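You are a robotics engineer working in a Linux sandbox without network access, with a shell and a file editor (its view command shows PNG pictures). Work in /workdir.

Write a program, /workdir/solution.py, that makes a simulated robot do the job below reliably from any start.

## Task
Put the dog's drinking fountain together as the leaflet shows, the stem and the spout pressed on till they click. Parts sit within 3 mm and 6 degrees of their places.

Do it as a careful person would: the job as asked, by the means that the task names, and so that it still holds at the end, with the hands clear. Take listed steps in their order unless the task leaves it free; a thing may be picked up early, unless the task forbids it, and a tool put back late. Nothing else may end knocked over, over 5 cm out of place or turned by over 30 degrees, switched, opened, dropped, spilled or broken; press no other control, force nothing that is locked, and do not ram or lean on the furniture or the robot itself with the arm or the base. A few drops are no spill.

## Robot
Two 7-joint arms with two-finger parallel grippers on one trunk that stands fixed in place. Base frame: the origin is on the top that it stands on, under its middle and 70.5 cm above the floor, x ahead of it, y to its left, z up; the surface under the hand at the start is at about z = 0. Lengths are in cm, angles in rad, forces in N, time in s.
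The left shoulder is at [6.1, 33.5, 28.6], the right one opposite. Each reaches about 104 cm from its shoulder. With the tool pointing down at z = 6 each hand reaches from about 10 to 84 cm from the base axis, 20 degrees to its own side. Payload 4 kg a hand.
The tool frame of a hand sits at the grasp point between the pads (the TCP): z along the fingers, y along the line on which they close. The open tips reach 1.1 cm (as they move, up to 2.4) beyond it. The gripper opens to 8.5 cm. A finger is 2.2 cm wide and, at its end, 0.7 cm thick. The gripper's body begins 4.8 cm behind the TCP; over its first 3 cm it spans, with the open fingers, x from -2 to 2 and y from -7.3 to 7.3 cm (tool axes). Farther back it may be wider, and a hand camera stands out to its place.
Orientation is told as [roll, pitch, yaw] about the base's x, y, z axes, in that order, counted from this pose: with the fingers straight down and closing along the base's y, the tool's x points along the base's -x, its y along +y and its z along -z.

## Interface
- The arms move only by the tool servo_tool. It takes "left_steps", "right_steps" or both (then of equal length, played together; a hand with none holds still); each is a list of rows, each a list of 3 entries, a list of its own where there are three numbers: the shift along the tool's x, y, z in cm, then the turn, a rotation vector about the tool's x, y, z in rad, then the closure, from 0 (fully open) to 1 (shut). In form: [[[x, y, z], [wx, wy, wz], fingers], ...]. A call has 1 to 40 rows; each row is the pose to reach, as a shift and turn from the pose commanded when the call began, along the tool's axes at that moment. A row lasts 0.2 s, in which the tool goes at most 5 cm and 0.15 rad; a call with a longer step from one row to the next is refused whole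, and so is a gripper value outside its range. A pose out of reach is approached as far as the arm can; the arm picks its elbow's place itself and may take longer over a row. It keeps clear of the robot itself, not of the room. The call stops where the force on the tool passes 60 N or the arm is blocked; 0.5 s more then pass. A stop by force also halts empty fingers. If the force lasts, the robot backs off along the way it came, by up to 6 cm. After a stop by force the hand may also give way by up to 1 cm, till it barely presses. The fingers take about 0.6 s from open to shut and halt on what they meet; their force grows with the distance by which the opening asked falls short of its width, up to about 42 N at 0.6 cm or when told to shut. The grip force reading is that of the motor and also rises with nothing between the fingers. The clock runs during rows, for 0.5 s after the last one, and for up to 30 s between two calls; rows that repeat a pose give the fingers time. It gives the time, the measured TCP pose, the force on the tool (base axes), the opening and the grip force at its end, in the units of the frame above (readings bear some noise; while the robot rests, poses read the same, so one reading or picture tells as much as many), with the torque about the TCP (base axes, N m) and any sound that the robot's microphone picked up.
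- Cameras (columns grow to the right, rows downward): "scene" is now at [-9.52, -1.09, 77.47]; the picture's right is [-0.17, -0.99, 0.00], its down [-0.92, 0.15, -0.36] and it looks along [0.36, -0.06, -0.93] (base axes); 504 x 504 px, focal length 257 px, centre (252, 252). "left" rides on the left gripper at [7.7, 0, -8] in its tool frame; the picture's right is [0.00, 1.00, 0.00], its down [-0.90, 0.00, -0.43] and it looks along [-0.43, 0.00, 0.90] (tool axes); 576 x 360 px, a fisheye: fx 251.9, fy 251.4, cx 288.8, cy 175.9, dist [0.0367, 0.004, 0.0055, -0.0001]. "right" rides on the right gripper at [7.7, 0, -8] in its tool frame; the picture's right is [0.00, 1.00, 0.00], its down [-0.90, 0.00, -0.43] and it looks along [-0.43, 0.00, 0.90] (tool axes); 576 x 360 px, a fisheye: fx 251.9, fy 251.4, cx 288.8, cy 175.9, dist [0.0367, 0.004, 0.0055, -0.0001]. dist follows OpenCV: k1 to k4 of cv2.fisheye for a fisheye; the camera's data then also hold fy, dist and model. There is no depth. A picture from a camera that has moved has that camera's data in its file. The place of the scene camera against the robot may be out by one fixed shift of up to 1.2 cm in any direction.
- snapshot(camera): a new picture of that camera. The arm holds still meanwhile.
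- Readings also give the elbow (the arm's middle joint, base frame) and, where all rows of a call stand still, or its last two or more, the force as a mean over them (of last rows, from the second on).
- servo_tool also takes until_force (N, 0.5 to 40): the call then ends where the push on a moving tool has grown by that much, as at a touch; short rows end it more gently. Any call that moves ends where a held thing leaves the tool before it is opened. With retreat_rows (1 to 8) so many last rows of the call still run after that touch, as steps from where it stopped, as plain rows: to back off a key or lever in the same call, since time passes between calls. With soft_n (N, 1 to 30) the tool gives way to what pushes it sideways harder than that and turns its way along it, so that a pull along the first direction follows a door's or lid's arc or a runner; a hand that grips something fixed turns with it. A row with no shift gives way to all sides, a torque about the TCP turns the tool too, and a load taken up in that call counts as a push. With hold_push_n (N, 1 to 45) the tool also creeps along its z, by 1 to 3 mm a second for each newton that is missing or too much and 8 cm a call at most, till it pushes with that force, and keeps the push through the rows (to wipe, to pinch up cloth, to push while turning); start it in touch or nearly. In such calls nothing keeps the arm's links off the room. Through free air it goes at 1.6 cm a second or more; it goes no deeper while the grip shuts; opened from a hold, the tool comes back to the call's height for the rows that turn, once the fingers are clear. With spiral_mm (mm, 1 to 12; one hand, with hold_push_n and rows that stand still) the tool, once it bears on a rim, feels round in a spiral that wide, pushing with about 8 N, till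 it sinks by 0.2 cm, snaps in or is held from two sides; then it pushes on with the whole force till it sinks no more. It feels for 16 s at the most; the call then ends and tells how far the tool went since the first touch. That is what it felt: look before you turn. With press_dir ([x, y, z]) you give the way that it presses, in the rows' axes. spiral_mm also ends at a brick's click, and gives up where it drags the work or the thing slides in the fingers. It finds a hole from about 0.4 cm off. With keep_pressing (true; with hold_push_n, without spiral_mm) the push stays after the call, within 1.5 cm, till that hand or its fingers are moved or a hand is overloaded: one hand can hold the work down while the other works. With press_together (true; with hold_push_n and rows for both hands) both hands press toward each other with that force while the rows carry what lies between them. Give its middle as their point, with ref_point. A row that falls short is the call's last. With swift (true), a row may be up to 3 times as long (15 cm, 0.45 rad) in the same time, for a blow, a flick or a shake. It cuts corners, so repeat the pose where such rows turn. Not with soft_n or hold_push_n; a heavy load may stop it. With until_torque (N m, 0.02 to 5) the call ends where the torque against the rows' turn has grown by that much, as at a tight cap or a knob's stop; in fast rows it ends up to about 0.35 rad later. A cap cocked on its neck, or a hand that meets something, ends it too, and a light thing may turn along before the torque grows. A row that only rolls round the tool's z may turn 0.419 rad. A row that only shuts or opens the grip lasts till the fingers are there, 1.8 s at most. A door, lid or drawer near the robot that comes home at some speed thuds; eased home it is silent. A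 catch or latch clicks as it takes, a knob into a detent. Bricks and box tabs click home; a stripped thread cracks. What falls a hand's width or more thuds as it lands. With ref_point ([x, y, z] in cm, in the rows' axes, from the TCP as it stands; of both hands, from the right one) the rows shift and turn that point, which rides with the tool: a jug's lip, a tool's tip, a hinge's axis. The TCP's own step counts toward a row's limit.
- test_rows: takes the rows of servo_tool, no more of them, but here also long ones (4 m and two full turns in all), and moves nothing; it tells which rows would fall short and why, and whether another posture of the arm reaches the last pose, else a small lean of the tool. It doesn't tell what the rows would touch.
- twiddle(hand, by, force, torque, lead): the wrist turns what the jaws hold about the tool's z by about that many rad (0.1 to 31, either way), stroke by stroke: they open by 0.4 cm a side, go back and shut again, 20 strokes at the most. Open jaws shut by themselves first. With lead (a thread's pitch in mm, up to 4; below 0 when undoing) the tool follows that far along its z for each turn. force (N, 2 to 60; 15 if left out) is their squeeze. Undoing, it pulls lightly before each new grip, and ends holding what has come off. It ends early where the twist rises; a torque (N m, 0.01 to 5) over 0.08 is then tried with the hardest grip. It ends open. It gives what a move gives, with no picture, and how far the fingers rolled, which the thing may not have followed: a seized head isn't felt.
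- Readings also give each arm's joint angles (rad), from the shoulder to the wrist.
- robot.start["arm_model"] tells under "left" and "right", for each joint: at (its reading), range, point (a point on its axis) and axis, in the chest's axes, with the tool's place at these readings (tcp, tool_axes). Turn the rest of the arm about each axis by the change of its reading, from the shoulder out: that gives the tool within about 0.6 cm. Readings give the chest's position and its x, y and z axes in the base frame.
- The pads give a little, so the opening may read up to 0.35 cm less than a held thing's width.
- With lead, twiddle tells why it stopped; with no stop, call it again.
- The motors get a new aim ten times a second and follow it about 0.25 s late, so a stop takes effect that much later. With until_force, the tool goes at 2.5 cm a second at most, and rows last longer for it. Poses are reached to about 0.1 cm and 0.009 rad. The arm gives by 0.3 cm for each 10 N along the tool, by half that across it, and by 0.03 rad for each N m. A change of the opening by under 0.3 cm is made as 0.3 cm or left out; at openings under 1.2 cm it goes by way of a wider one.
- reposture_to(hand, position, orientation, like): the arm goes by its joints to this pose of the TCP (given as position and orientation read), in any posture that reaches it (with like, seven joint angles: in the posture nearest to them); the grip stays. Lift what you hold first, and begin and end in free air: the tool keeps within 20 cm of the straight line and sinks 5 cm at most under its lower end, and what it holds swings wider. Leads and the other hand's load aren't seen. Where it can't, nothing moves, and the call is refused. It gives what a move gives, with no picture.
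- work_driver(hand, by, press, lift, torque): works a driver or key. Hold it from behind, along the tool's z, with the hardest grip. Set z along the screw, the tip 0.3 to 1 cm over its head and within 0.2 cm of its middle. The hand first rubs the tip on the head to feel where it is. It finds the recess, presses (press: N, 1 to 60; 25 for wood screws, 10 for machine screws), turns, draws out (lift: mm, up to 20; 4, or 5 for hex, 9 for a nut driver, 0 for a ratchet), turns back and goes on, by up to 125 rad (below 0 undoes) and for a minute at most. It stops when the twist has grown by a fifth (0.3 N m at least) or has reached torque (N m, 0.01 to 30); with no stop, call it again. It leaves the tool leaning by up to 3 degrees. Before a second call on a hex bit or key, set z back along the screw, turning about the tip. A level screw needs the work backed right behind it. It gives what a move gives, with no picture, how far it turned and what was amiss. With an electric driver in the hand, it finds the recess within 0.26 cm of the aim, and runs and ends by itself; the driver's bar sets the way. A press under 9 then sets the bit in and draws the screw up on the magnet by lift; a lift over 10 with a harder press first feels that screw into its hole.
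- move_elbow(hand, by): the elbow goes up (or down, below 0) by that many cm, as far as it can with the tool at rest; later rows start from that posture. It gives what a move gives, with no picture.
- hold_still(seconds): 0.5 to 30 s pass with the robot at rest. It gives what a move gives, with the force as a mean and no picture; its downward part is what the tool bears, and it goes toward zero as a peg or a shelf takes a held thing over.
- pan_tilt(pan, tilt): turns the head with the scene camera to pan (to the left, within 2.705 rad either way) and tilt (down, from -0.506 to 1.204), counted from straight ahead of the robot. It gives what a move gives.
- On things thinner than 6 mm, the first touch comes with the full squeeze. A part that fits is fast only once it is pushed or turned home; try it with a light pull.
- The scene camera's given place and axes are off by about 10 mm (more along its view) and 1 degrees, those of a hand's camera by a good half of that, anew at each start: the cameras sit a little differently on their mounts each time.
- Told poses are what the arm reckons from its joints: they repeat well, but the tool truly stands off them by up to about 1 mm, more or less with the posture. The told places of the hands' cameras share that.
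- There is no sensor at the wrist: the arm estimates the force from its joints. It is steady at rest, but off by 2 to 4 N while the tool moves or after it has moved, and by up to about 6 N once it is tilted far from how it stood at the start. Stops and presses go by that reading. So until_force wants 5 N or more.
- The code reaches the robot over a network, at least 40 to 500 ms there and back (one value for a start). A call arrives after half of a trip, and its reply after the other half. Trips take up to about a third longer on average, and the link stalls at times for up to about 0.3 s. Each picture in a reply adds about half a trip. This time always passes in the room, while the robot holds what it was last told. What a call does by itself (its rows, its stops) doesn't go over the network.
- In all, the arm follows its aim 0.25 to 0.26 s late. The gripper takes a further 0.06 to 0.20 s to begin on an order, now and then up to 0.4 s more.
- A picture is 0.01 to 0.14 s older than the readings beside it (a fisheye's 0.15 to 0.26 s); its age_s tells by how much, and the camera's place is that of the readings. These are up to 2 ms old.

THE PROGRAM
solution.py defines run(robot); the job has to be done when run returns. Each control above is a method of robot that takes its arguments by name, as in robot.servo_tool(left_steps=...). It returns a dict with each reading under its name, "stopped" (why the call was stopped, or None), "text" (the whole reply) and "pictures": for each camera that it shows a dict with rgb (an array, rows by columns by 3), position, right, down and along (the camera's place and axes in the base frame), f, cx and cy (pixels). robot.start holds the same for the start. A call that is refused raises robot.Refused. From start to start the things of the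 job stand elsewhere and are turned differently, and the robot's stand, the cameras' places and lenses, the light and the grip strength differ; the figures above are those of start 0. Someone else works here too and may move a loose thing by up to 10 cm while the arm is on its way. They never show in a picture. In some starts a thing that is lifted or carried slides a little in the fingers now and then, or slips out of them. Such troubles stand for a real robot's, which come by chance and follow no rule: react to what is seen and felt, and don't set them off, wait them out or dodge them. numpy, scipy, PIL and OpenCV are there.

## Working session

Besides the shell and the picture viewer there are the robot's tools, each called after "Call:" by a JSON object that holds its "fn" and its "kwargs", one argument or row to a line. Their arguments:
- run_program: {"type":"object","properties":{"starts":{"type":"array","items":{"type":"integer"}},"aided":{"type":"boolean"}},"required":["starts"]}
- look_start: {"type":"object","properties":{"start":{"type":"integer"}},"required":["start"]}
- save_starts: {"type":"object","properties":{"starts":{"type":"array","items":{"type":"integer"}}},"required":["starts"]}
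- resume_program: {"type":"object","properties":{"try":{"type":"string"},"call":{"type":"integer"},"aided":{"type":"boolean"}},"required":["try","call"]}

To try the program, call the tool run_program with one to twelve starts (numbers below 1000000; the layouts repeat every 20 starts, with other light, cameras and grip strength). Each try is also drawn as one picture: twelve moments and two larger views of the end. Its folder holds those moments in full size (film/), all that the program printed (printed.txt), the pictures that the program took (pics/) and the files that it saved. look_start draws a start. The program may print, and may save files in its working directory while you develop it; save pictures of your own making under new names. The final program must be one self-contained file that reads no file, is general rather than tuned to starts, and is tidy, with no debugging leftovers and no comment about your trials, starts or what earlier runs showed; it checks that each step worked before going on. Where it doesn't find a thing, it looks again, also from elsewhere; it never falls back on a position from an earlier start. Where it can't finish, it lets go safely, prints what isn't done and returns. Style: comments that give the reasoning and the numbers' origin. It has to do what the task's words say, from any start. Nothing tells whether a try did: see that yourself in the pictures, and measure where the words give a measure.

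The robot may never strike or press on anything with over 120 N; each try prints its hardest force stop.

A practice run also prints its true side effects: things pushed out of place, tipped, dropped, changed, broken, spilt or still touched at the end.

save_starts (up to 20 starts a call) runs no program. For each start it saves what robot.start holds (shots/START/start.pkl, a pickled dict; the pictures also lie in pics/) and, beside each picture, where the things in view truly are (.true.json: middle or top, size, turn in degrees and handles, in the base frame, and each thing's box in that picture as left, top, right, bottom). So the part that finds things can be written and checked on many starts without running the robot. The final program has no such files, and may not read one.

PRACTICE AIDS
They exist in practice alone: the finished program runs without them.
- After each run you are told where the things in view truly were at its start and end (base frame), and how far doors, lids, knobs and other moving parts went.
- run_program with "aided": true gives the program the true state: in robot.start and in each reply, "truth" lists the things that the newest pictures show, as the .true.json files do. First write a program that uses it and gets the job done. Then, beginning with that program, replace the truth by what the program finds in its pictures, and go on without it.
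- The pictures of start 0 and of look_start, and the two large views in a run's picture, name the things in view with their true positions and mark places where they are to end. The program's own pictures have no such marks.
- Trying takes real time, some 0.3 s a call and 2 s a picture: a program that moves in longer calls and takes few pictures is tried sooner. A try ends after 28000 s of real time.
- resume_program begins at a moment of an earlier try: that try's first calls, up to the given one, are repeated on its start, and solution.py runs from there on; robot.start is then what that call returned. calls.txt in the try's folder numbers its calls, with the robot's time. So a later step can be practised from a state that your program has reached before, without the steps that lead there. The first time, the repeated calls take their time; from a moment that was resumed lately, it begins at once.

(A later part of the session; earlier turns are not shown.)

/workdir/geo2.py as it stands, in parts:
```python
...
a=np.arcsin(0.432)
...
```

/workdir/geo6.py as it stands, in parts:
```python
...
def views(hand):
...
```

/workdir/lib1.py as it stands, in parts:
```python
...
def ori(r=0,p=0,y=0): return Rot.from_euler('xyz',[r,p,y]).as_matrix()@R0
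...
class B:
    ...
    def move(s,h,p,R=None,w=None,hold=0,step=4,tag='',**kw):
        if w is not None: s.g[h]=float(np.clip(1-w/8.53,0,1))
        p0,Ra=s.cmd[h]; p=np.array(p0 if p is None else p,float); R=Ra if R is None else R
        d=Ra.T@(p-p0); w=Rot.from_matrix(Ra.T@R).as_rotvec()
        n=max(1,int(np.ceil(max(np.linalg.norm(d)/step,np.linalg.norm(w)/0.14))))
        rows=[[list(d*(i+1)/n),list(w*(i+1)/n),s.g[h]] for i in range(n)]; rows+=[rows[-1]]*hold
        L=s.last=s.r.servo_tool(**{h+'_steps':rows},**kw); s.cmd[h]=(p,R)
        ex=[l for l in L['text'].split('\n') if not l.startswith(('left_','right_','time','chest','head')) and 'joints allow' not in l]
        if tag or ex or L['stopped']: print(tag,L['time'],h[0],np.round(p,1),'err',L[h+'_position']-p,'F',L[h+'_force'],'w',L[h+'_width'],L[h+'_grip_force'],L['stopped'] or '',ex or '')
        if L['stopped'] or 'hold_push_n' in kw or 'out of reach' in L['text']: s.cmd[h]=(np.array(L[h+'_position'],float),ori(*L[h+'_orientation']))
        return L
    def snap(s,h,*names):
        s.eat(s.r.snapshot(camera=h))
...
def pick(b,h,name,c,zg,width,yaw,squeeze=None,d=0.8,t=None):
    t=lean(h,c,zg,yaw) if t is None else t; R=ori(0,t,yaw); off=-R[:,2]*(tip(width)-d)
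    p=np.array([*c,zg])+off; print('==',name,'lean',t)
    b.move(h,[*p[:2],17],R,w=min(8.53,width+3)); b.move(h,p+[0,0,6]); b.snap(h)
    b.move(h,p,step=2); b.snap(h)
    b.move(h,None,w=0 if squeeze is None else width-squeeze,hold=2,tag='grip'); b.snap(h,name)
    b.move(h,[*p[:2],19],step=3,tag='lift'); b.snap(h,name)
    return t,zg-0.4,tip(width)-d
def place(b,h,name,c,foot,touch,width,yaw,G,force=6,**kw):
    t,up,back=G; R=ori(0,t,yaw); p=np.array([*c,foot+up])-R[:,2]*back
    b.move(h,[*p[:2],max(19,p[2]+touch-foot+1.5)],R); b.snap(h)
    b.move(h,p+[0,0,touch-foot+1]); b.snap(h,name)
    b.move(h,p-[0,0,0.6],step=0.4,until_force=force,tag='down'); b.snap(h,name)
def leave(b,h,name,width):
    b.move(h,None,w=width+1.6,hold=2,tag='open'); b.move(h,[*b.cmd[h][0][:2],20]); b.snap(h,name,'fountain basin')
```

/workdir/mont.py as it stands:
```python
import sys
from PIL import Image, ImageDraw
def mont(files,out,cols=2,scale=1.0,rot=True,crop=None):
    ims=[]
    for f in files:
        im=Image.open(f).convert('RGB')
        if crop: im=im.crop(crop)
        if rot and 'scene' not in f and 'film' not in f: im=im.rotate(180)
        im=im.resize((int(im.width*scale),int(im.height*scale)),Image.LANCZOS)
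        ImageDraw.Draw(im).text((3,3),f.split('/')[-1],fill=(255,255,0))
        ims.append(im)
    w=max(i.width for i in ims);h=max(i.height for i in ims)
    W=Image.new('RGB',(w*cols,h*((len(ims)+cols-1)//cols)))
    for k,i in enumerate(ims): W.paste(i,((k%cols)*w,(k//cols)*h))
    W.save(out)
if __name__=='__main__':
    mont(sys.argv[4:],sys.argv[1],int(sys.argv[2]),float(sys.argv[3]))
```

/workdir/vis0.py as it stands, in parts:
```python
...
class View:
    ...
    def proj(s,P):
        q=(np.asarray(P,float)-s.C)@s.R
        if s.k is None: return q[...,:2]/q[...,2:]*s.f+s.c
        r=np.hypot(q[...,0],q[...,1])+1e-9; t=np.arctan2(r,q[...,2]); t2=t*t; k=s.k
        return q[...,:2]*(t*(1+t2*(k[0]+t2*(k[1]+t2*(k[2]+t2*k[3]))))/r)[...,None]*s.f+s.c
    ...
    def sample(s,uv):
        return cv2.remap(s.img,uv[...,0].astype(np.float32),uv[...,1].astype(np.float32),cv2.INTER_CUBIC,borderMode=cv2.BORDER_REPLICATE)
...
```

```bash
cd /workdir; cut -c1-170 runs/005_start0/printed.txt | head -42
```

```text
== fountain pump lean 0.16
grip 8.5 l [23.9 22.5  4.4] err [ 0.03 -0.03 -0.01] F [-0.7, -0.3, 1.8] w 4.0 41.8  
    fountain pump [23.7, 22.6, 2.7] [4.0, 4.0, 4.6] yaw -80.0 tilt 0 [0.4, 5.0]
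lift 10.7 l [23.9 22.5 19. ] err [-0.06  0.01  0.05] F [0.2, -0.8, -0.6] w 4.0 41.9  
    fountain pump [23.6, 22.6, 17.3] [4.0, 4.0, 4.6] yaw -80.0 tilt 0 [15.0, 19.6]
    fountain pump [28.1, -7.3, 4.7] [4.0, 4.0, 4.6] yaw -80.0 tilt 0 [2.4, 7.0]
down 18.2 l [28.3 -7.4  3.8] err [ 0.05 -0.01  0.98] F [0.5, -0.9, 1.2] w 4.0 41.7 stopped in row 7 (left hand): the force on the tool changed by as much as was asked; th
    fountain pump [28.1, -7.3, 3.1] [4.0, 4.0, 4.6] yaw -80.0 tilt 0 [0.8, 5.4]
open 20.2 l [28.4 -7.4  4.8] err [ 0.   -0.01  0.  ] F [0.5, -1.2, 0.5] w 5.55 0.0  
    fountain pump [28.1, -7.3, 3.1] [4.0, 4.0, 4.6] yaw -80.0 tilt 0 [0.8, 5.4]
    fountain basin [28.1, -7.3, 3.5] [20.1, 20.1, 7.0] yaw -78.0 tilt 0 [0.0, 7.0]
== foam sleeve lean 0.3
grip 30.1 l [22.4 32.   3.1] err [-0.09  0.04  0.08] F [0.8, -0.2, 0.5] w 5.48 1.2  
    foam sleeve [22.1, 32.1, 1.6] [5.8, 5.8, 2.4] yaw -81.0 tilt 0 [0.4, 2.8]
lift 32.5 l [22.4 32.  19. ] err [-0.14 -0.07  0.  ] F [1.1, -0.6, -0.6] w 5.45 0.5  
    foam sleeve [22.0, 31.9, 17.4] [5.8, 5.8, 2.4] yaw -81.0 tilt 0 [16.2, 18.6]
    foam sleeve [28.1, -7.3, 6.9] [5.8, 5.8, 2.4] yaw -98.0 tilt 0 [5.7, 8.2]
down 41.2 l [28.4 -7.4  3.5] err [-0.09  0.01  1.02] F [0.7, -0.7, 0.9] w 5.76 15.3 stopped in row 13 (left hand): the force on the tool changed by as much as was asked; 
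    foam sleeve [28.1, -7.3, 2.8] [5.8, 5.8, 2.4] yaw -98.0 tilt 0 [1.6, 4.0]
open 43.2 l [28.3 -7.4  4.5] err [ 0.01 -0.01  0.  ] F [0.6, -0.9, 0.2] w 7.4 0.1  
    foam sleeve [28.1, -7.3, 2.8] [5.8, 5.8, 2.4] yaw -98.0 tilt 0 [1.6, 4.0]
    fountain basin [28.1, -7.3, 3.5] [20.1, 20.1, 7.0] yaw -78.0 tilt 0 [0.0, 7.0]
== riser stem lean 0
grip 52.6 l [25.1 14.7  5.8] err [ 0.08  0.   -0.04] F [-0.1, -1.6, 0.5] w 1.8 41.9  
    riser stem [25.1, 14.8, 4.7] [2.3, 2.3, 8.5] yaw -80.0 tilt 0 [0.4, 8.9]
lift 54.8 l [25.1 14.7 19. ] err [0.02 0.04 0.  ] F [-0.1, -0.7, -0.4] w 1.8 41.9  
    riser stem [25.0, 14.8, 17.9] [2.3, 2.3, 8.5] yaw -80.0 tilt 0 [13.6, 22.1]
    riser stem [28.0, -7.2, 10.3] [2.3, 2.3, 8.5] yaw -80.0 tilt 0 [6.0, 14.5]
down 61.3 l [28.1 -7.3  8.4] err [ 0.07 -0.01  1.27] F [0.6, -0.8, 1.6] w 1.8 41.6 stopped in row 6 (left hand): the force on the tool changed by as much as was asked; th
    riser stem [28.0, -7.2, 8.6] [2.3, 2.3, 8.5] yaw -80.0 tilt 0 [4.3, 12.8]
push10 64.1 l [28.2 -7.3  9.7] err [ 0.03 -0.05 -0.02] F [0.5, 0.0, 10.6] w 1.8 41.5  
    riser stem [28.0, -7.3, 8.6] [2.3, 2.3, 8.5] yaw -80.0 tilt 0 [4.3, 12.8]
push20 66.9 l [28.2 -7.4  9.7] err [ 0.01 -0.06 -0.1 ] F [-0.6, 2.7, 20.4] w 1.8 41.4  ['heard: snap']
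    riser stem [28.0, -7.3, 8.5] [2.3, 2.3, 8.5] yaw -80.0 tilt 0 [4.2, 12.7]
push30 69.7 l [28.2 -7.4  9.6] err [ 0.04 -0.06 -0.02] F [-1.7, 4.5, 30.1] w 1.8 41.9  
    riser stem [28.1, -7.4, 8.5] [2.3, 2.3, 8.5] yaw -80.0 tilt 0 [4.2, 12.7]
push40 72.5 l [28.2 -7.5  9.5] err [ 0.04 -0.04 -0.01] F [-2.0, 6.9, 40.4] w 1.8 41.6  
    riser stem [28.1, -7.4, 8.5] [2.3, 2.3, 8.5] yaw -80.0 tilt 0 [4.2, 12.7]
open 75.6 l [28.3 -7.5  9.5] err [0.   0.02 0.03] F [-0.1, -0.3, 0.2] w 3.44 0.2  
    riser stem [28.1, -7.4, 8.5] [2.3, 2.3, 8.5] yaw -80.0 tilt 0 [4.2, 12.7]
    fountain basin [28.1, -7.3, 3.5] [20.1, 20.1, 7.0] yaw -78.0 tilt 0 [0.0, 7.0]
== filter holder lean 0.0
```

View /workdir/runs/005_start0/film.png

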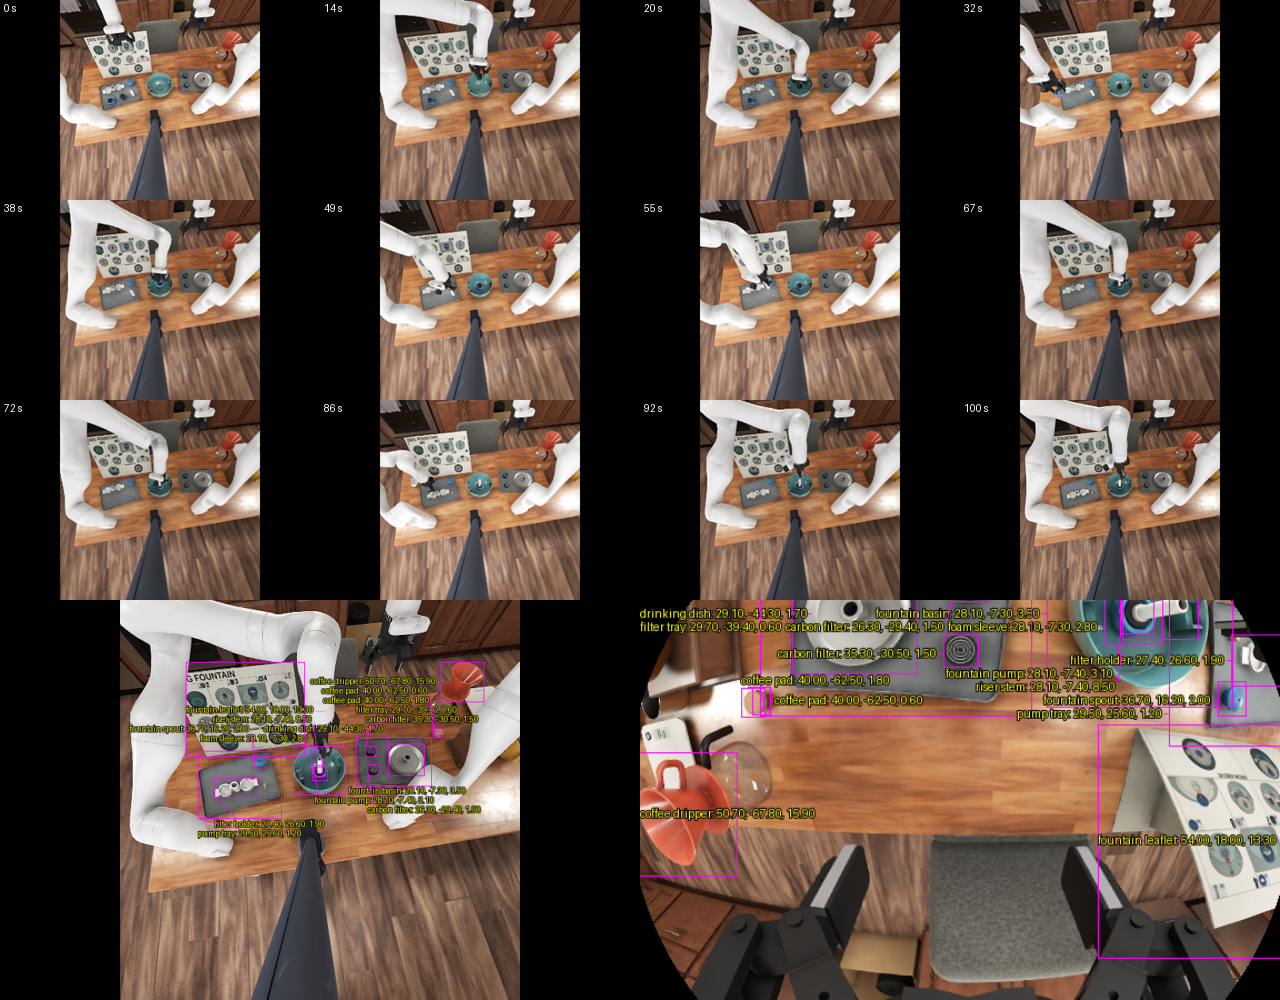

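```bash
cd /workdir; P=runs/005_start0/pics; F=($(ls $P/*.png | tail -n +4)); echo ${#F[@]}; python3 mont.py v/a.png 4 0.75 ${F[1]} ${F[3]} ${F[5]} ${F[7]} ${F[10]} ${F[11]} ${F[13]} ${F[15]} ${F[19]} ${F[21]} ${F[22]} ${F[27]} ${F[28]} ${F[29]} ${F[30]} ${F[31]}
```

```text
36
```

View /workdir/v/a.png

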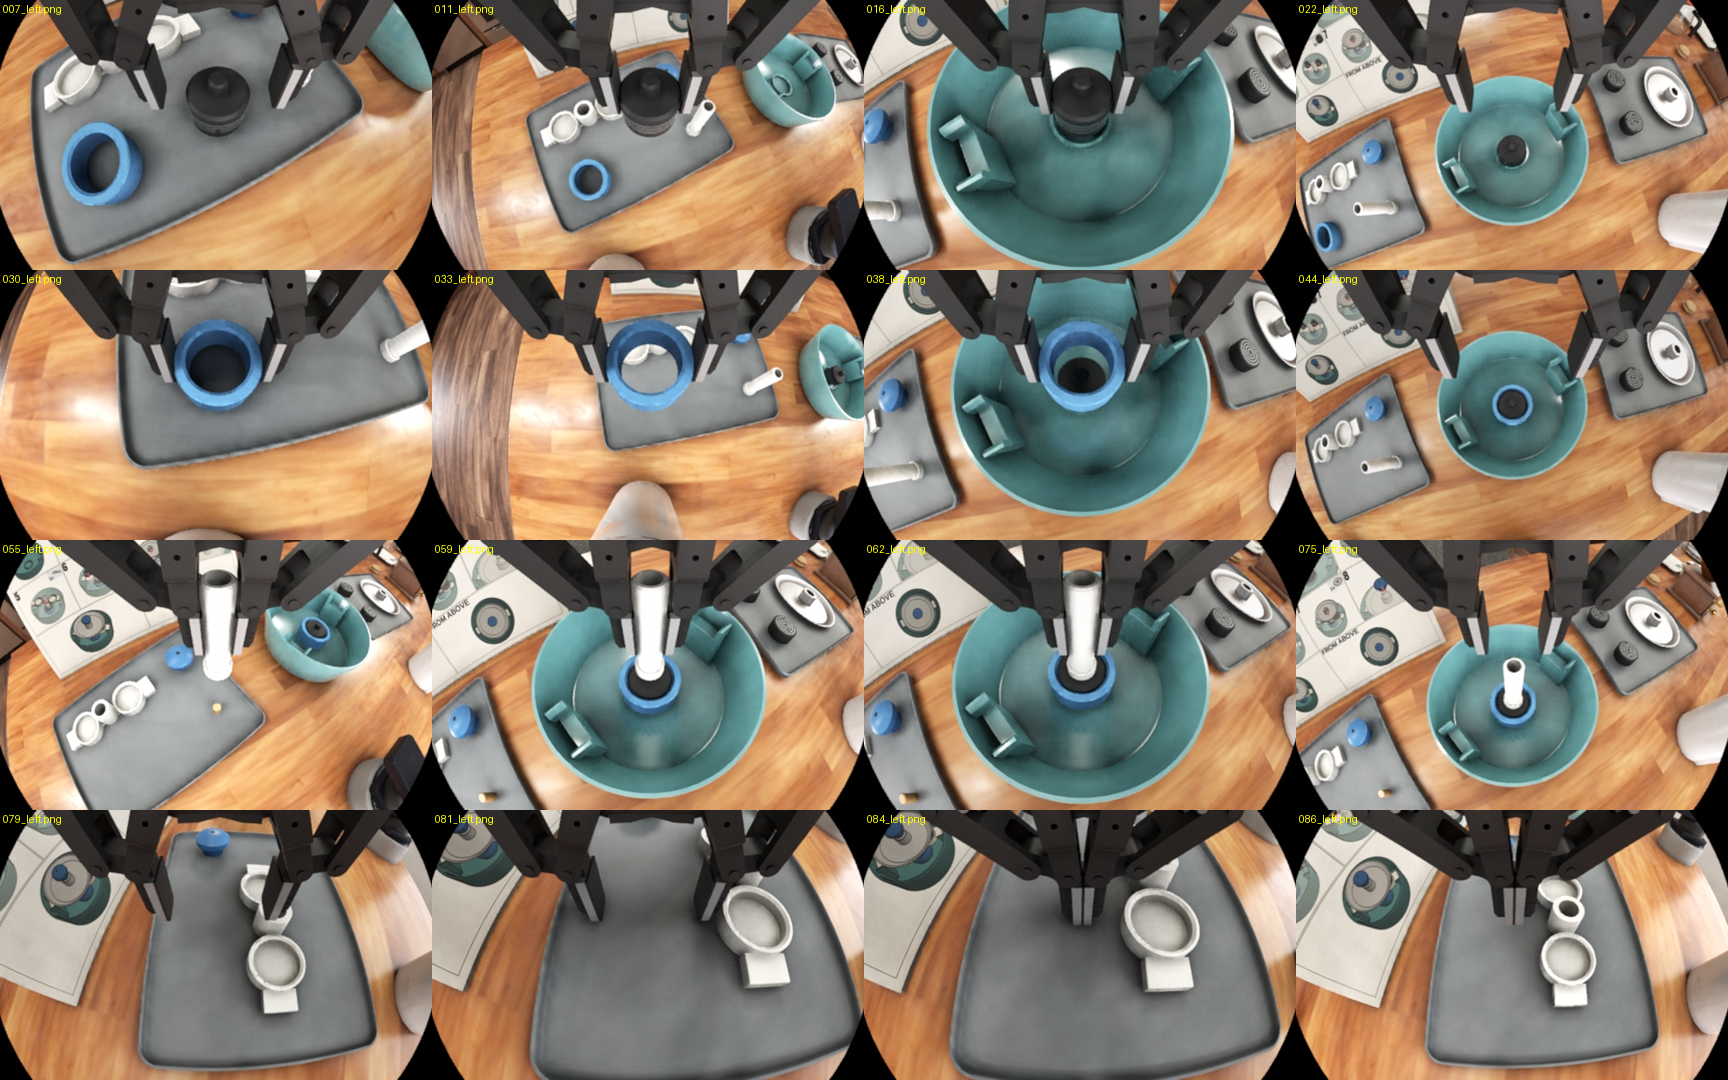

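```bash
cd /workdir; sed -n 64,72p runs/005_start0/calls.txt; python3 - <<'EOF'
s=open('lib1.py').read()
s=s.replace("""        return L
    def snap""","""        elif 'until_force' not in kw and np.linalg.norm(L[h+'_force'])<5:
            e=np.linalg.norm(L[h+'_position']-p); er=Rot.from_matrix(ori(*L[h+'_orientation'])@R.T).magnitude()
            if e>0.2 or er>0.01:
                print('   resync',round(e,2),round(er,3)); s.cmd[h]=(np.array(L[h+'_position'],float),ori(*L[h+'_orientation']))
        return L
    def snap""")
s=s.replace("and 'joints allow' not in l]","and 'joints allow' not in l and not l.startswith('stopped')]").replace("L['stopped'] or '',","(L['stopped'] or '')[:60],")
s=s.replace("""b.move(h,p+[0,0,6]); b.snap(h)
""","""b.move(h,p+[0,0,6]); b.snap(h)
    c2=min((np.array(t['centre'][:2]) for t in b.T[name]),key=lambda q:np.linalg.norm(q-c))
    if np.linalg.norm(c2-c)>0.2:
        print('moved',c,c2); return pick(b,h,name,c2,zg,width,yaw,squeeze,d)
""")
open('lib1.py','w').write(s)
EOF
cat lib1.py > solution.py; cat >> solution.py <<'EOF'
def run(robot):
    b=B(robot); xy=lambda n,i=0: np.array(b.T[n][i]['centre'][:2])
    h='left'; b.snap(h); b.snap('right')
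    n='filter holder'; yw=np.radians(b.T[n][0]['yaw']); yb=np.radians(b.T['fountain basin'][0]['yaw'])
    G=pick(b,h,n,xy(n),2.6,3.15,yw); yb+=yw-np.radians(b.T[n][0]['yaw']); place(b,h,n,xy('riser stem'),4.4,12.7,3.15,yb,G); leave(b,h,n,3.15)
    b.move(h,[30,20,26],ori())
    h='right'; hub=xy(n); yb=np.radians(b.T[n][0]['yaw']); ax=np.array([np.cos(yb),np.sin(yb)])
    b.move(h,[33,-30,24],ori()); b.snap(h)
    n='carbon filter'
    for k,(s,yaw) in enumerate(((-1,yb+np.pi-0.6),(1,yb+0.9))):
        c=min((np.array(t['centre'][:2]) for t in b.T[n] if t['centre'][2]<3),key=lambda q:q[0])
        G=pick(b,h,n,c,2.4,4.2,0,d=0.5); place(b,h,n,hub+s*4.2*ax,4.8,6.4,4.2,yaw,G); leave(b,h,n,4.2)
        b.move(h,[33,-30,24],ori()); b.snap(h)
    n='drinking dish'; G=pick(b,h,n,xy(n),2.2,3.2,0); b.move(h,[38,-7,22]); b.snap(h); place(b,h,n,xy('riser stem'),7.4,12.7,3.2,0.3,G); leave(b,h,n,3.2)
    b.move(h,[33,-30,26],ori())
    h='left'; b.snap(h); n='fountain spout'; G=pick(b,h,n,xy(n),2.3,4.4,-0.3,t=0); place(b,h,n,xy('riser stem'),10.5,12.7,4.4,-0.3,G)
    for f in (8,14,20,27,35):
        L=b.move(h,None,hold=7,hold_push_n=f,tag='push%d'%f); b.snap(h,n)
        if 'snap' in L['text']: break
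    b.move(h,b.cmd[h][0]+[0,0,0.9],step=0.15,hold=2,tag='pull'); b.snap(h,n,'riser stem','fountain pump','drinking dish')
    b.move(h,b.cmd[h][0]+[0,0,-0.4],step=0.15,hold=2,tag='back')
    leave(b,h,n,4.4)
    b.move(h,[32,-7,24],ori(0,0.2,0)); b.snap(h)
    b.move(h,[30,15,28],ori())
EOF
```

```text
64 80.3 s servo_tool
65 81.5 s servo_tool
66 81.9 s snapshot
67 83.4 s servo_tool
68 83.7 s snapshot
69 86.0 s servo_tool
70 86.3 s snapshot
71 87.6 s servo_tool
72 87.9 s snapshot
```

Call:
{"fn": "resume_program", "kwargs": {
  "try": "runs/005_start0",
  "call": 64,
  "aided": true
}}

```text
start 0: the program ran to its end; ended at 228 s after 123 calls; force stops 0; side effects: none; picture: runs/006_start0/film.png
truly, at the start (base frame, cm): fountain basin middle [28.1, -7.3, 3.5], turned -78.0 degrees; fountain pump middle [23.7, 22.6, 2.7], turned -80.0 degrees; foam sleeve middle [22.1, 32.0, 1.6], turned -80.0 degrees; filter holder middle [32.3, 30.2, 1.9], turned -80.0 degrees; drinking dish middle [29.1, -44.3, 1.7], turned -97.0 degrees; carbon filter middle [26.3, -29.4, 1.5], turned -97.0 degrees; carbon filter middle [35.3, -30.5, 1.5], turned -97.0 degrees; riser stem middle [25.1, 14.7, 4.7], turned -80.0 degrees; fountain spout middle [35.0, 16.0, 2.0], turned -80.0 degrees; fountain leaflet middle [54.0, 18.0, 13.3], turned -90.0 degrees; pump tray middle [28.3, 25.4, 1.2], turned -80.0 degrees; filter tray middle [29.7, -39.4, 0.6], turned -97.0 degrees; coffee dripper middle [50.7, -67.8, 15.9], turned 170.0 degrees; coffee pad middle [40.0, -62.5, 1.8], turned 0.0 degrees; coffee pad middle [40.0, -62.5, 0.6], turned 0.0 degrees
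truly, at the end (base frame, cm): fountain basin middle [28.1, -7.3, 3.5], turned -78.0 degrees; filter holder middle [28.1, -7.4, 6.7], turned -78.0 degrees; drinking dish middle [28.2, -7.4, 9.5], turned -80.0 degrees; carbon filter middle [28.9, -11.5, 6.7], turned -123.0 degrees; fountain spout middle [28.1, -7.4, 12.9], turned -80.0 degrees; filter tray middle [29.7, -39.4, 0.6], turned -97.0 degrees; pump tray middle [28.3, 25.5, 1.2], turned -80.0 degrees; fountain leaflet middle [54.0, 18.0, 13.3], turned -90.0 degrees; coffee pad middle [40.0, -62.5, 1.8], turned 0.0 degrees; coffee pad middle [40.0, -62.5, 0.6], turned 0.0 degrees; coffee dripper middle [50.7, -67.8, 15.9], turned 170.0 degrees
truly, parts that move: coffee mill drawer slides from 0 (shut) to 75 (open) mm: 0 at the start, 0 to 0 on the way, 0 at the end
15.0, 15.0, 2.6] yaw -80.0 tilt 0 [8.2, 10.8]
open 184.1 r [28.1 -7.4 11.5] err [ 0.    0.   -0.01] F [0.9, -0.2, -1.0] w 4.76 0.1  
    drinking dish [28.2, -7.4, 9.5] [15.0, 15.0, 2.6] yaw -80.0 tilt 0 [8.2, 10.8]
    fountain basin [28.1, -7.3, 3.5] [20.1, 20.1, 7.0] yaw -78.0 tilt 0 [0.0, 7.0]
== fountain spout lean 0
grip 195.1 l [35.  16.   3.7] err [-0.06 -0.04  0.09] F [1.8, -0.8, 0.6] w 4.36 41.8  
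    fountain spout [35.0, 16.0, 2.0] [4.4, 4.4, 3.1] yaw -80.0 tilt 0 [0.4, 3.5]
lift 197.5 l [35. 16. 19.] err [-0.1   0.06  0.1 ] F [1.0, -1.6, -0.7] w 4.36 41.5  
    fountain spout [34.9, 16.1, 17.3] [4.4, 4.4, 3.1] yaw -80.0 tilt 0 [15.7, 18.8]
   resync 0.21 0.004
    fountain spout [28.2, -7.5, 15.2] [4.4, 4.4, 3.1] yaw -80.0 tilt 0 [13.6, 16.8]
down 204.3 l [28.1 -7.4 13.2] err [ 0.09 -0.02  1.64] F [0.3, -1.7, 1.2] w 4.36 41.6 stopped in row 8 (left hand): the force on the tool changed  
    fountain spout [28.2, -7.4, 13.0] [4.4, 4.4, 3.1] yaw -80.0 tilt 0 [11.5, 14.6]
push8 207.1 l [28.2 -7.4 14.8] err [-0.01 -0.05 -0.02] F [0.0, -0.4, 7.0] w 4.36 41.1  
    fountain spout [28.2, -7.5, 13.0] [4.4, 4.4, 3.1] yaw -80.0 tilt 0 [11.4, 14.6]
push14 209.9 l [28.2 -7.5 14.8] err [ 0.01  0.   -0.01] F [-1.5, 0.7, 13.7] w 4.36 42.3  
    fountain spout [28.2, -7.5, 13.0] [4.4, 4.4, 3.1] yaw -80.0 tilt 0 [11.4, 14.6]
push20 212.8 l [28.2 -7.5 14.8] err [ 0.    0.   -0.02] F [-1.7, 1.6, 19.5] w 4.36 41.4  
    fountain spout [28.2, -7.5, 13.0] [4.4, 4.4, 3.1] yaw -80.0 tilt 0 [11.4, 14.5]
push27 215.6 l [28.2 -7.5 14.8] err [ 0.   -0.02 -0.1 ] F [-1.3, 4.2, 26.3] w 4.36 42.2  ['heard: snap']
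    fountain spout [28.2, -7.5, 12.9] [4.4, 4.4, 3.1] yaw -80.0 tilt 0 [11.3, 14.5]
pull 218.5 l [28.2 -7.5 15.6] err [-0.01  0.11 -0.91] F [-0.2, 0.8, 9.5] w 4.36 41.5  
    fountain spout [28.2, -7.4, 12.9] [4.4, 4.4, 3.1] yaw -80.0 tilt 0 [11.3, 14.5]
    riser stem [28.2, -7.4, 8.5] [2.3, 2.3, 8.5] yaw -80.0 tilt 0 [4.2, 12.7]
    fountain pump [28.1, -7.4, 3.1] [4.0, 4.0, 4.6] yaw -79.0 tilt 0 [0.8, 5.4]
    drinking dish [28.2, -7.5, 9.5] [15.0, 15.0, 2.6] yaw -80.0 tilt 0 [8.2, 10.8]
back 220.7 l [28.2 -7.5 15.2] err [-0.01  0.08 -0.52] F [-0.5, 2.1, 17.4] w 4.36 42.0  
open 222.7 l [28.2 -7.5 15.2] err [-0.02  0.09 -0.5 ] F [0.2, -1.3, 0.7] w 6.0 0.0  
   resync 0.51 0.001
   resync 0.77 0.007
    fountain spout [28.1, -7.4, 12.9] [4.4, 4.4, 3.1] yaw -80.0 tilt 0 [11.3, 14.5]
    fountain basin [28.1, -7.3, 3.5] [20.1, 20.1, 7.0] yaw -78.0 tilt 0 [0.0, 7.0]
```

```bash
cd /workdir; sed 's/\[[0-9.]*, [0-9.]*, [0-9.]*\] yaw/yaw/' runs/006_start0/printed.txt | cut -c1-120 | head -52 | grep -v "fountain basin"; P=runs/006_start0/pics; F=($(ls $P/*.png)); echo ${#F[@]}; for i in ${!F[@]}; do echo -n "$i:$(basename ${F[$i]} .png) "; done
```

```text
== filter holder lean 0.0
   resync 0.1 0.012
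moved [32.3 30.2] [27.3 27.2]
== filter holder lean 0.2
moved [27.3 27.2] [25.6 26.2]
== filter holder lean 0.24
grip 93.3 l [25.7 25.8  4.1] err [ 0.07  0.06 -0.01] F [1.0, -1.2, 0.8] w 3.08 41.1  
    filter holder [25.7, 26.3, 1.9] yaw -82.0 tilt 0 [0.4, 3.4]
lift 95.5 l [25.7 25.8 19. ] err [-0.02  0.03  0.01] F [-0.1, -1.5, -1.0] w 3.08 41.1  
    filter holder [25.6, 26.2, 16.8] yaw -82.0 tilt 0 [15.3, 18.3]
    filter holder [28.1, -7.4, 15.2] yaw -78.0 tilt 0 [13.7, 16.7]
down 105.8 l [28.2 -7.8  7.5] err [-0.02  0.03  1.35] F [0.8, -1.5, 1.0] w 3.08 42.7 stopped in row 24 (left hand): the 
    filter holder [28.1, -7.4, 6.7] yaw -78.0 tilt 0 [5.2, 8.2]
open 107.9 l [28.2 -7.7  8.8] err [ 0.    0.   -0.01] F [0.6, -1.6, 0.1] w 4.76 0.1  
    filter holder [28.1, -7.4, 6.7] yaw -78.0 tilt 0 [5.2, 8.2]
== carbon filter lean 0.16
grip 121.5 r [ 26.6 -29.4   4.1] err [-0.06  0.02  0.02] F [-1.4, 0.4, 0.4] w 4.16 41.8  
    carbon filter [26.3, -29.4, 1.5] yaw -97.0 tilt 0 [0.4, 2.6]
    carbon filter [35.3, -30.5, 1.5] yaw -97.0 tilt 0 [0.4, 2.6]
lift 123.7 r [ 26.6 -29.4  19. ] err [-0.    0.04  0.04] F [0.5, -0.9, -2.4] w 4.16 42.1  
    carbon filter [26.3, -29.4, 16.5] yaw -97.0 tilt 0 [15.4, 17.6]
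    carbon filter [35.3, -30.5, 1.5] yaw -97.0 tilt 0 [0.4, 2.6]
    carbon filter [27.3, -3.3, 8.5] yaw -29.0 tilt 0 [7.4, 9.6]
    carbon filter [35.3, -30.5, 1.5] yaw -97.0 tilt 0 [0.4, 2.6]
down 131.7 r [27.3 -3.   7.9] err [ 0.03 -0.02  1.41] F [0.0, -0.5, 0.4] w 4.16 41.5 stopped in row 7 (right hand): the 
    carbon filter [27.3, -3.3, 6.7] yaw -29.0 tilt 0 [5.6, 7.8]
    carbon filter [35.3, -30.5, 1.5] yaw -97.0 tilt 0 [0.4, 2.6]
open 134.4 r [27.4 -3.1  9.3] err [ 0.    0.01 -0.01] F [0.1, -0.5, -0.6] w 5.84 0.1  
    carbon filter [27.3, -3.3, 6.7] yaw -29.0 tilt 0 [5.6, 7.8]
    carbon filter [35.3, -30.5, 1.5] yaw -97.0 tilt 0 [0.4, 2.6]
== carbon filter lean 0.0
grip 145.8 r [ 35.3 -30.5   4.1] err [0.02 0.08 0.02] F [0.0, -0.2, 0.0] w 4.16 41.4  
    carbon filter [27.3, -3.3, 6.7] yaw -29.0 tilt 0 [5.6, 7.8]
    carbon filter [35.3, -30.4, 1.5] yaw -97.0 tilt 0 [0.4, 2.6]
lift 148.1 r [ 35.3 -30.5  19. ] err [-0.03  0.05  0.03] F [0.0, -0.5, -1.2] w 4.16 42.0  
    carbon filter [27.3, -3.3, 6.7] yaw -29.0 tilt 0 [5.6, 7.8]
    carbon filter [35.2, -30.4, 16.4] yaw -97.0 tilt 0 [15.3, 17.5]
    carbon filter [27.3, -3.3, 6.7] yaw -29.0 tilt 0 [5.6, 7.8]
    carbon filter [28.8, -11.4, 8.5] yaw -123.0 tilt 0 [7.4, 9.6]
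down 154.7 r [ 29.  -11.5   7.9] err [-0.04  0.03  1.39] F [-1.1, -0.3, 0.0] w 4.16 42.3 stopped in row 7 (right hand): 
    carbon filter [27.2, -3.2, 6.7] yaw -29.0 tilt 0 [5.6, 7.8]
    carbon filter [28.9, -11.5, 6.7] yaw -123.0 tilt 0 [5.6, 7.8]
open 156.9 r [ 28.9 -11.5   9.3] err [0.01 0.01 0.  ] F [-1.3, 0.0, -0.5] w 5.84 0.0  
    carbon filter [27.1, -3.1, 6.7] yaw -29.0 tilt 0 [5.6, 7.8]
    carbon filter [28.9, -11.4, 6.7] yaw -123.0 tilt 0 [5.6, 7.8]
== drinking dish lean 0.0
grip 168.4 r [ 29.1 -44.3   3.7] err [-0.06  0.03 -0.  ] F [0.7, -1.6, -0.9] w 3.16 41.5  
    drinking dish [29.1, -44.3, 1.7] yaw -97.0 tilt 0 [0.4, 3.0]
lift 170.8 r [ 29.1 -44.3  19. ] err [-0.09  0.09  0.04] F [0.4, -0.6, -2.7] w 3.16 41.7  
55
0:079_left 1:080_right 2:083_left 3:087_left 4:090_left 5:092_left 6:095_left 7:097_left 8:100_left 9:102_left 10:105_left 11:108_left 12:112_right 13:115_right 14:118_right 15:120_right 16:122_right 17:125_right 18:127_right 19:129_right 20:133_right 21:135_right 22:139_right 23:141_right 24:143_right 25:145_right 26:148_right 27:150_right 28:152_right 29:155_right 30:158_right 31:161_right 32:163_right 33:166_right 34:168_right 35:170_right 36:172_right 37:175_right 38:177_right 39:180_right 40:183_left 41:186_left 42:188_left 43:190_left 44:192_left 45:195_left 46:197_left 47:199_left 48:201_left 49:204_left 50:206_left 51:208_left 52:210_left 53:215_left 54:217_left 
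```

```bash
cd /workdir; P=runs/006_start0/pics; F=($(ls $P/*.png)); python3 mont.py v/a.png 4 0.75 ${F[2]} ${F[3]} ${F[9]} ${F[11]} ${F[18]} ${F[19]} ${F[27]} ${F[30]} ${F[36]} ${F[38]} ${F[40]} ${F[47]}
```

```text
(no output)
```

View /workdir/v/a.png

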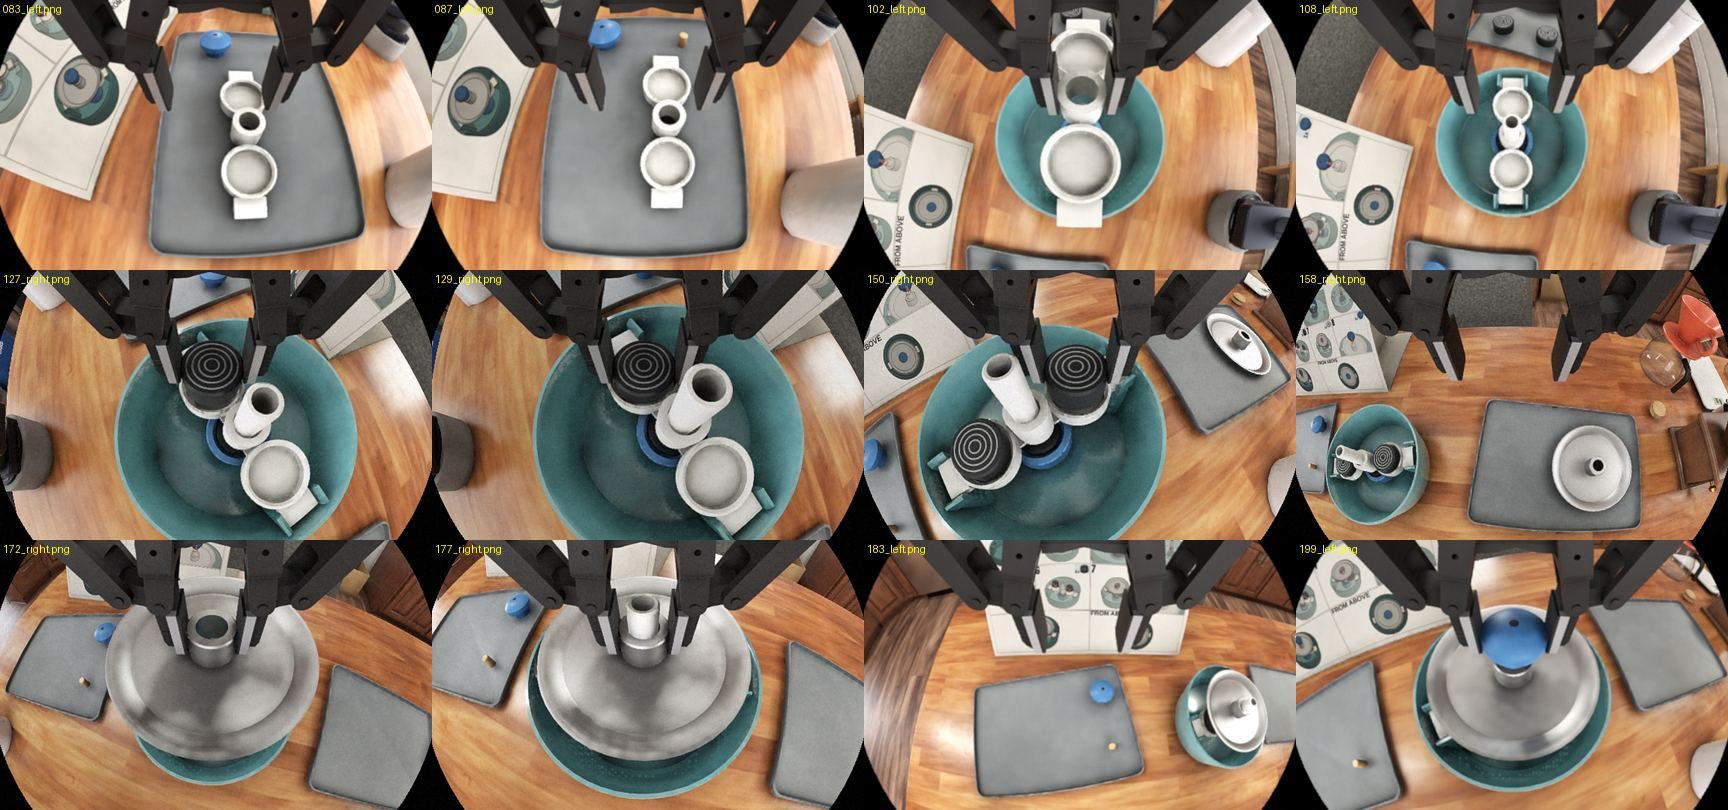

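```bash
cd /workdir
cat > geo7.py <<'EOF'
from geo6 import *
def rect(v,c,yaw,z,xr,yr,s=80):
    X,Y=np.meshgrid(np.arange(*xr,1/s),np.arange(*yr,1/s)); a=np.radians(yaw)
    Pw=np.stack([c[0]+X*np.cos(a)-Y*np.sin(a),c[1]+X*np.sin(a)+Y*np.cos(a),0*X+z],-1)
    im=v.sample(v.proj(Pw)); lo,hi=np.percentile(im,[1,99]); im=np.clip((im-lo)/(hi-lo)*255,0,255).astype(np.uint8)
    for x in range(int(np.ceil(xr[0])),int(xr[1])+1):
        for y in range(-2,3): cv2.circle(im,(int((x-xr[0])*s),int((y-yr[0])*s)),2,(255,0,0),-1)
    cv2.putText(im,f'z{z} x{xr[0]}',(2,14),0,0.5,(255,255,0)); return im
VL={v.name[5:8]+v.name[-12:-9]:v for v in views('left')}; VR={v.name[5:8]+v.name[-13:-10]:v for v in views('right')}
b=[28.13,-7.3]
o=[rect(VL['003030'],b,-78,5.2,(6,10.5),(-2.5,2.5)),rect(VL['003035'],b,-78,5.2,(6,10.5),(-2.5,2.5)),rect(VL['003030'],b,-78,6.5,(6,10.5),(-2.5,2.5)),rect(VL['003035'],b,-78,6.5,(6,10.5),(-2.5,2.5)),
 rect(VR['003053'],[28.165,-7.345],102,5.2,(6,10.5),(-2.5,2.5)),rect(VR['003053'],[28.165,-7.345],102,6.5,(6,10.5),(-2.5,2.5)),rect(VL['003015'],[32.31,30.26],-80,1.0,(5,9.5),(-2.5,2.5)),rect(VL['003021'],[32.31,30.26],-80,1.0,(5,9.5),(-2.5,2.5))]
Image.fromarray(np.vstack([np.hstack(o[:4]),np.hstack(o[4:])])).save('v/a.png')
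EOF
python3 geo7.py
```

```text
(no output)
```

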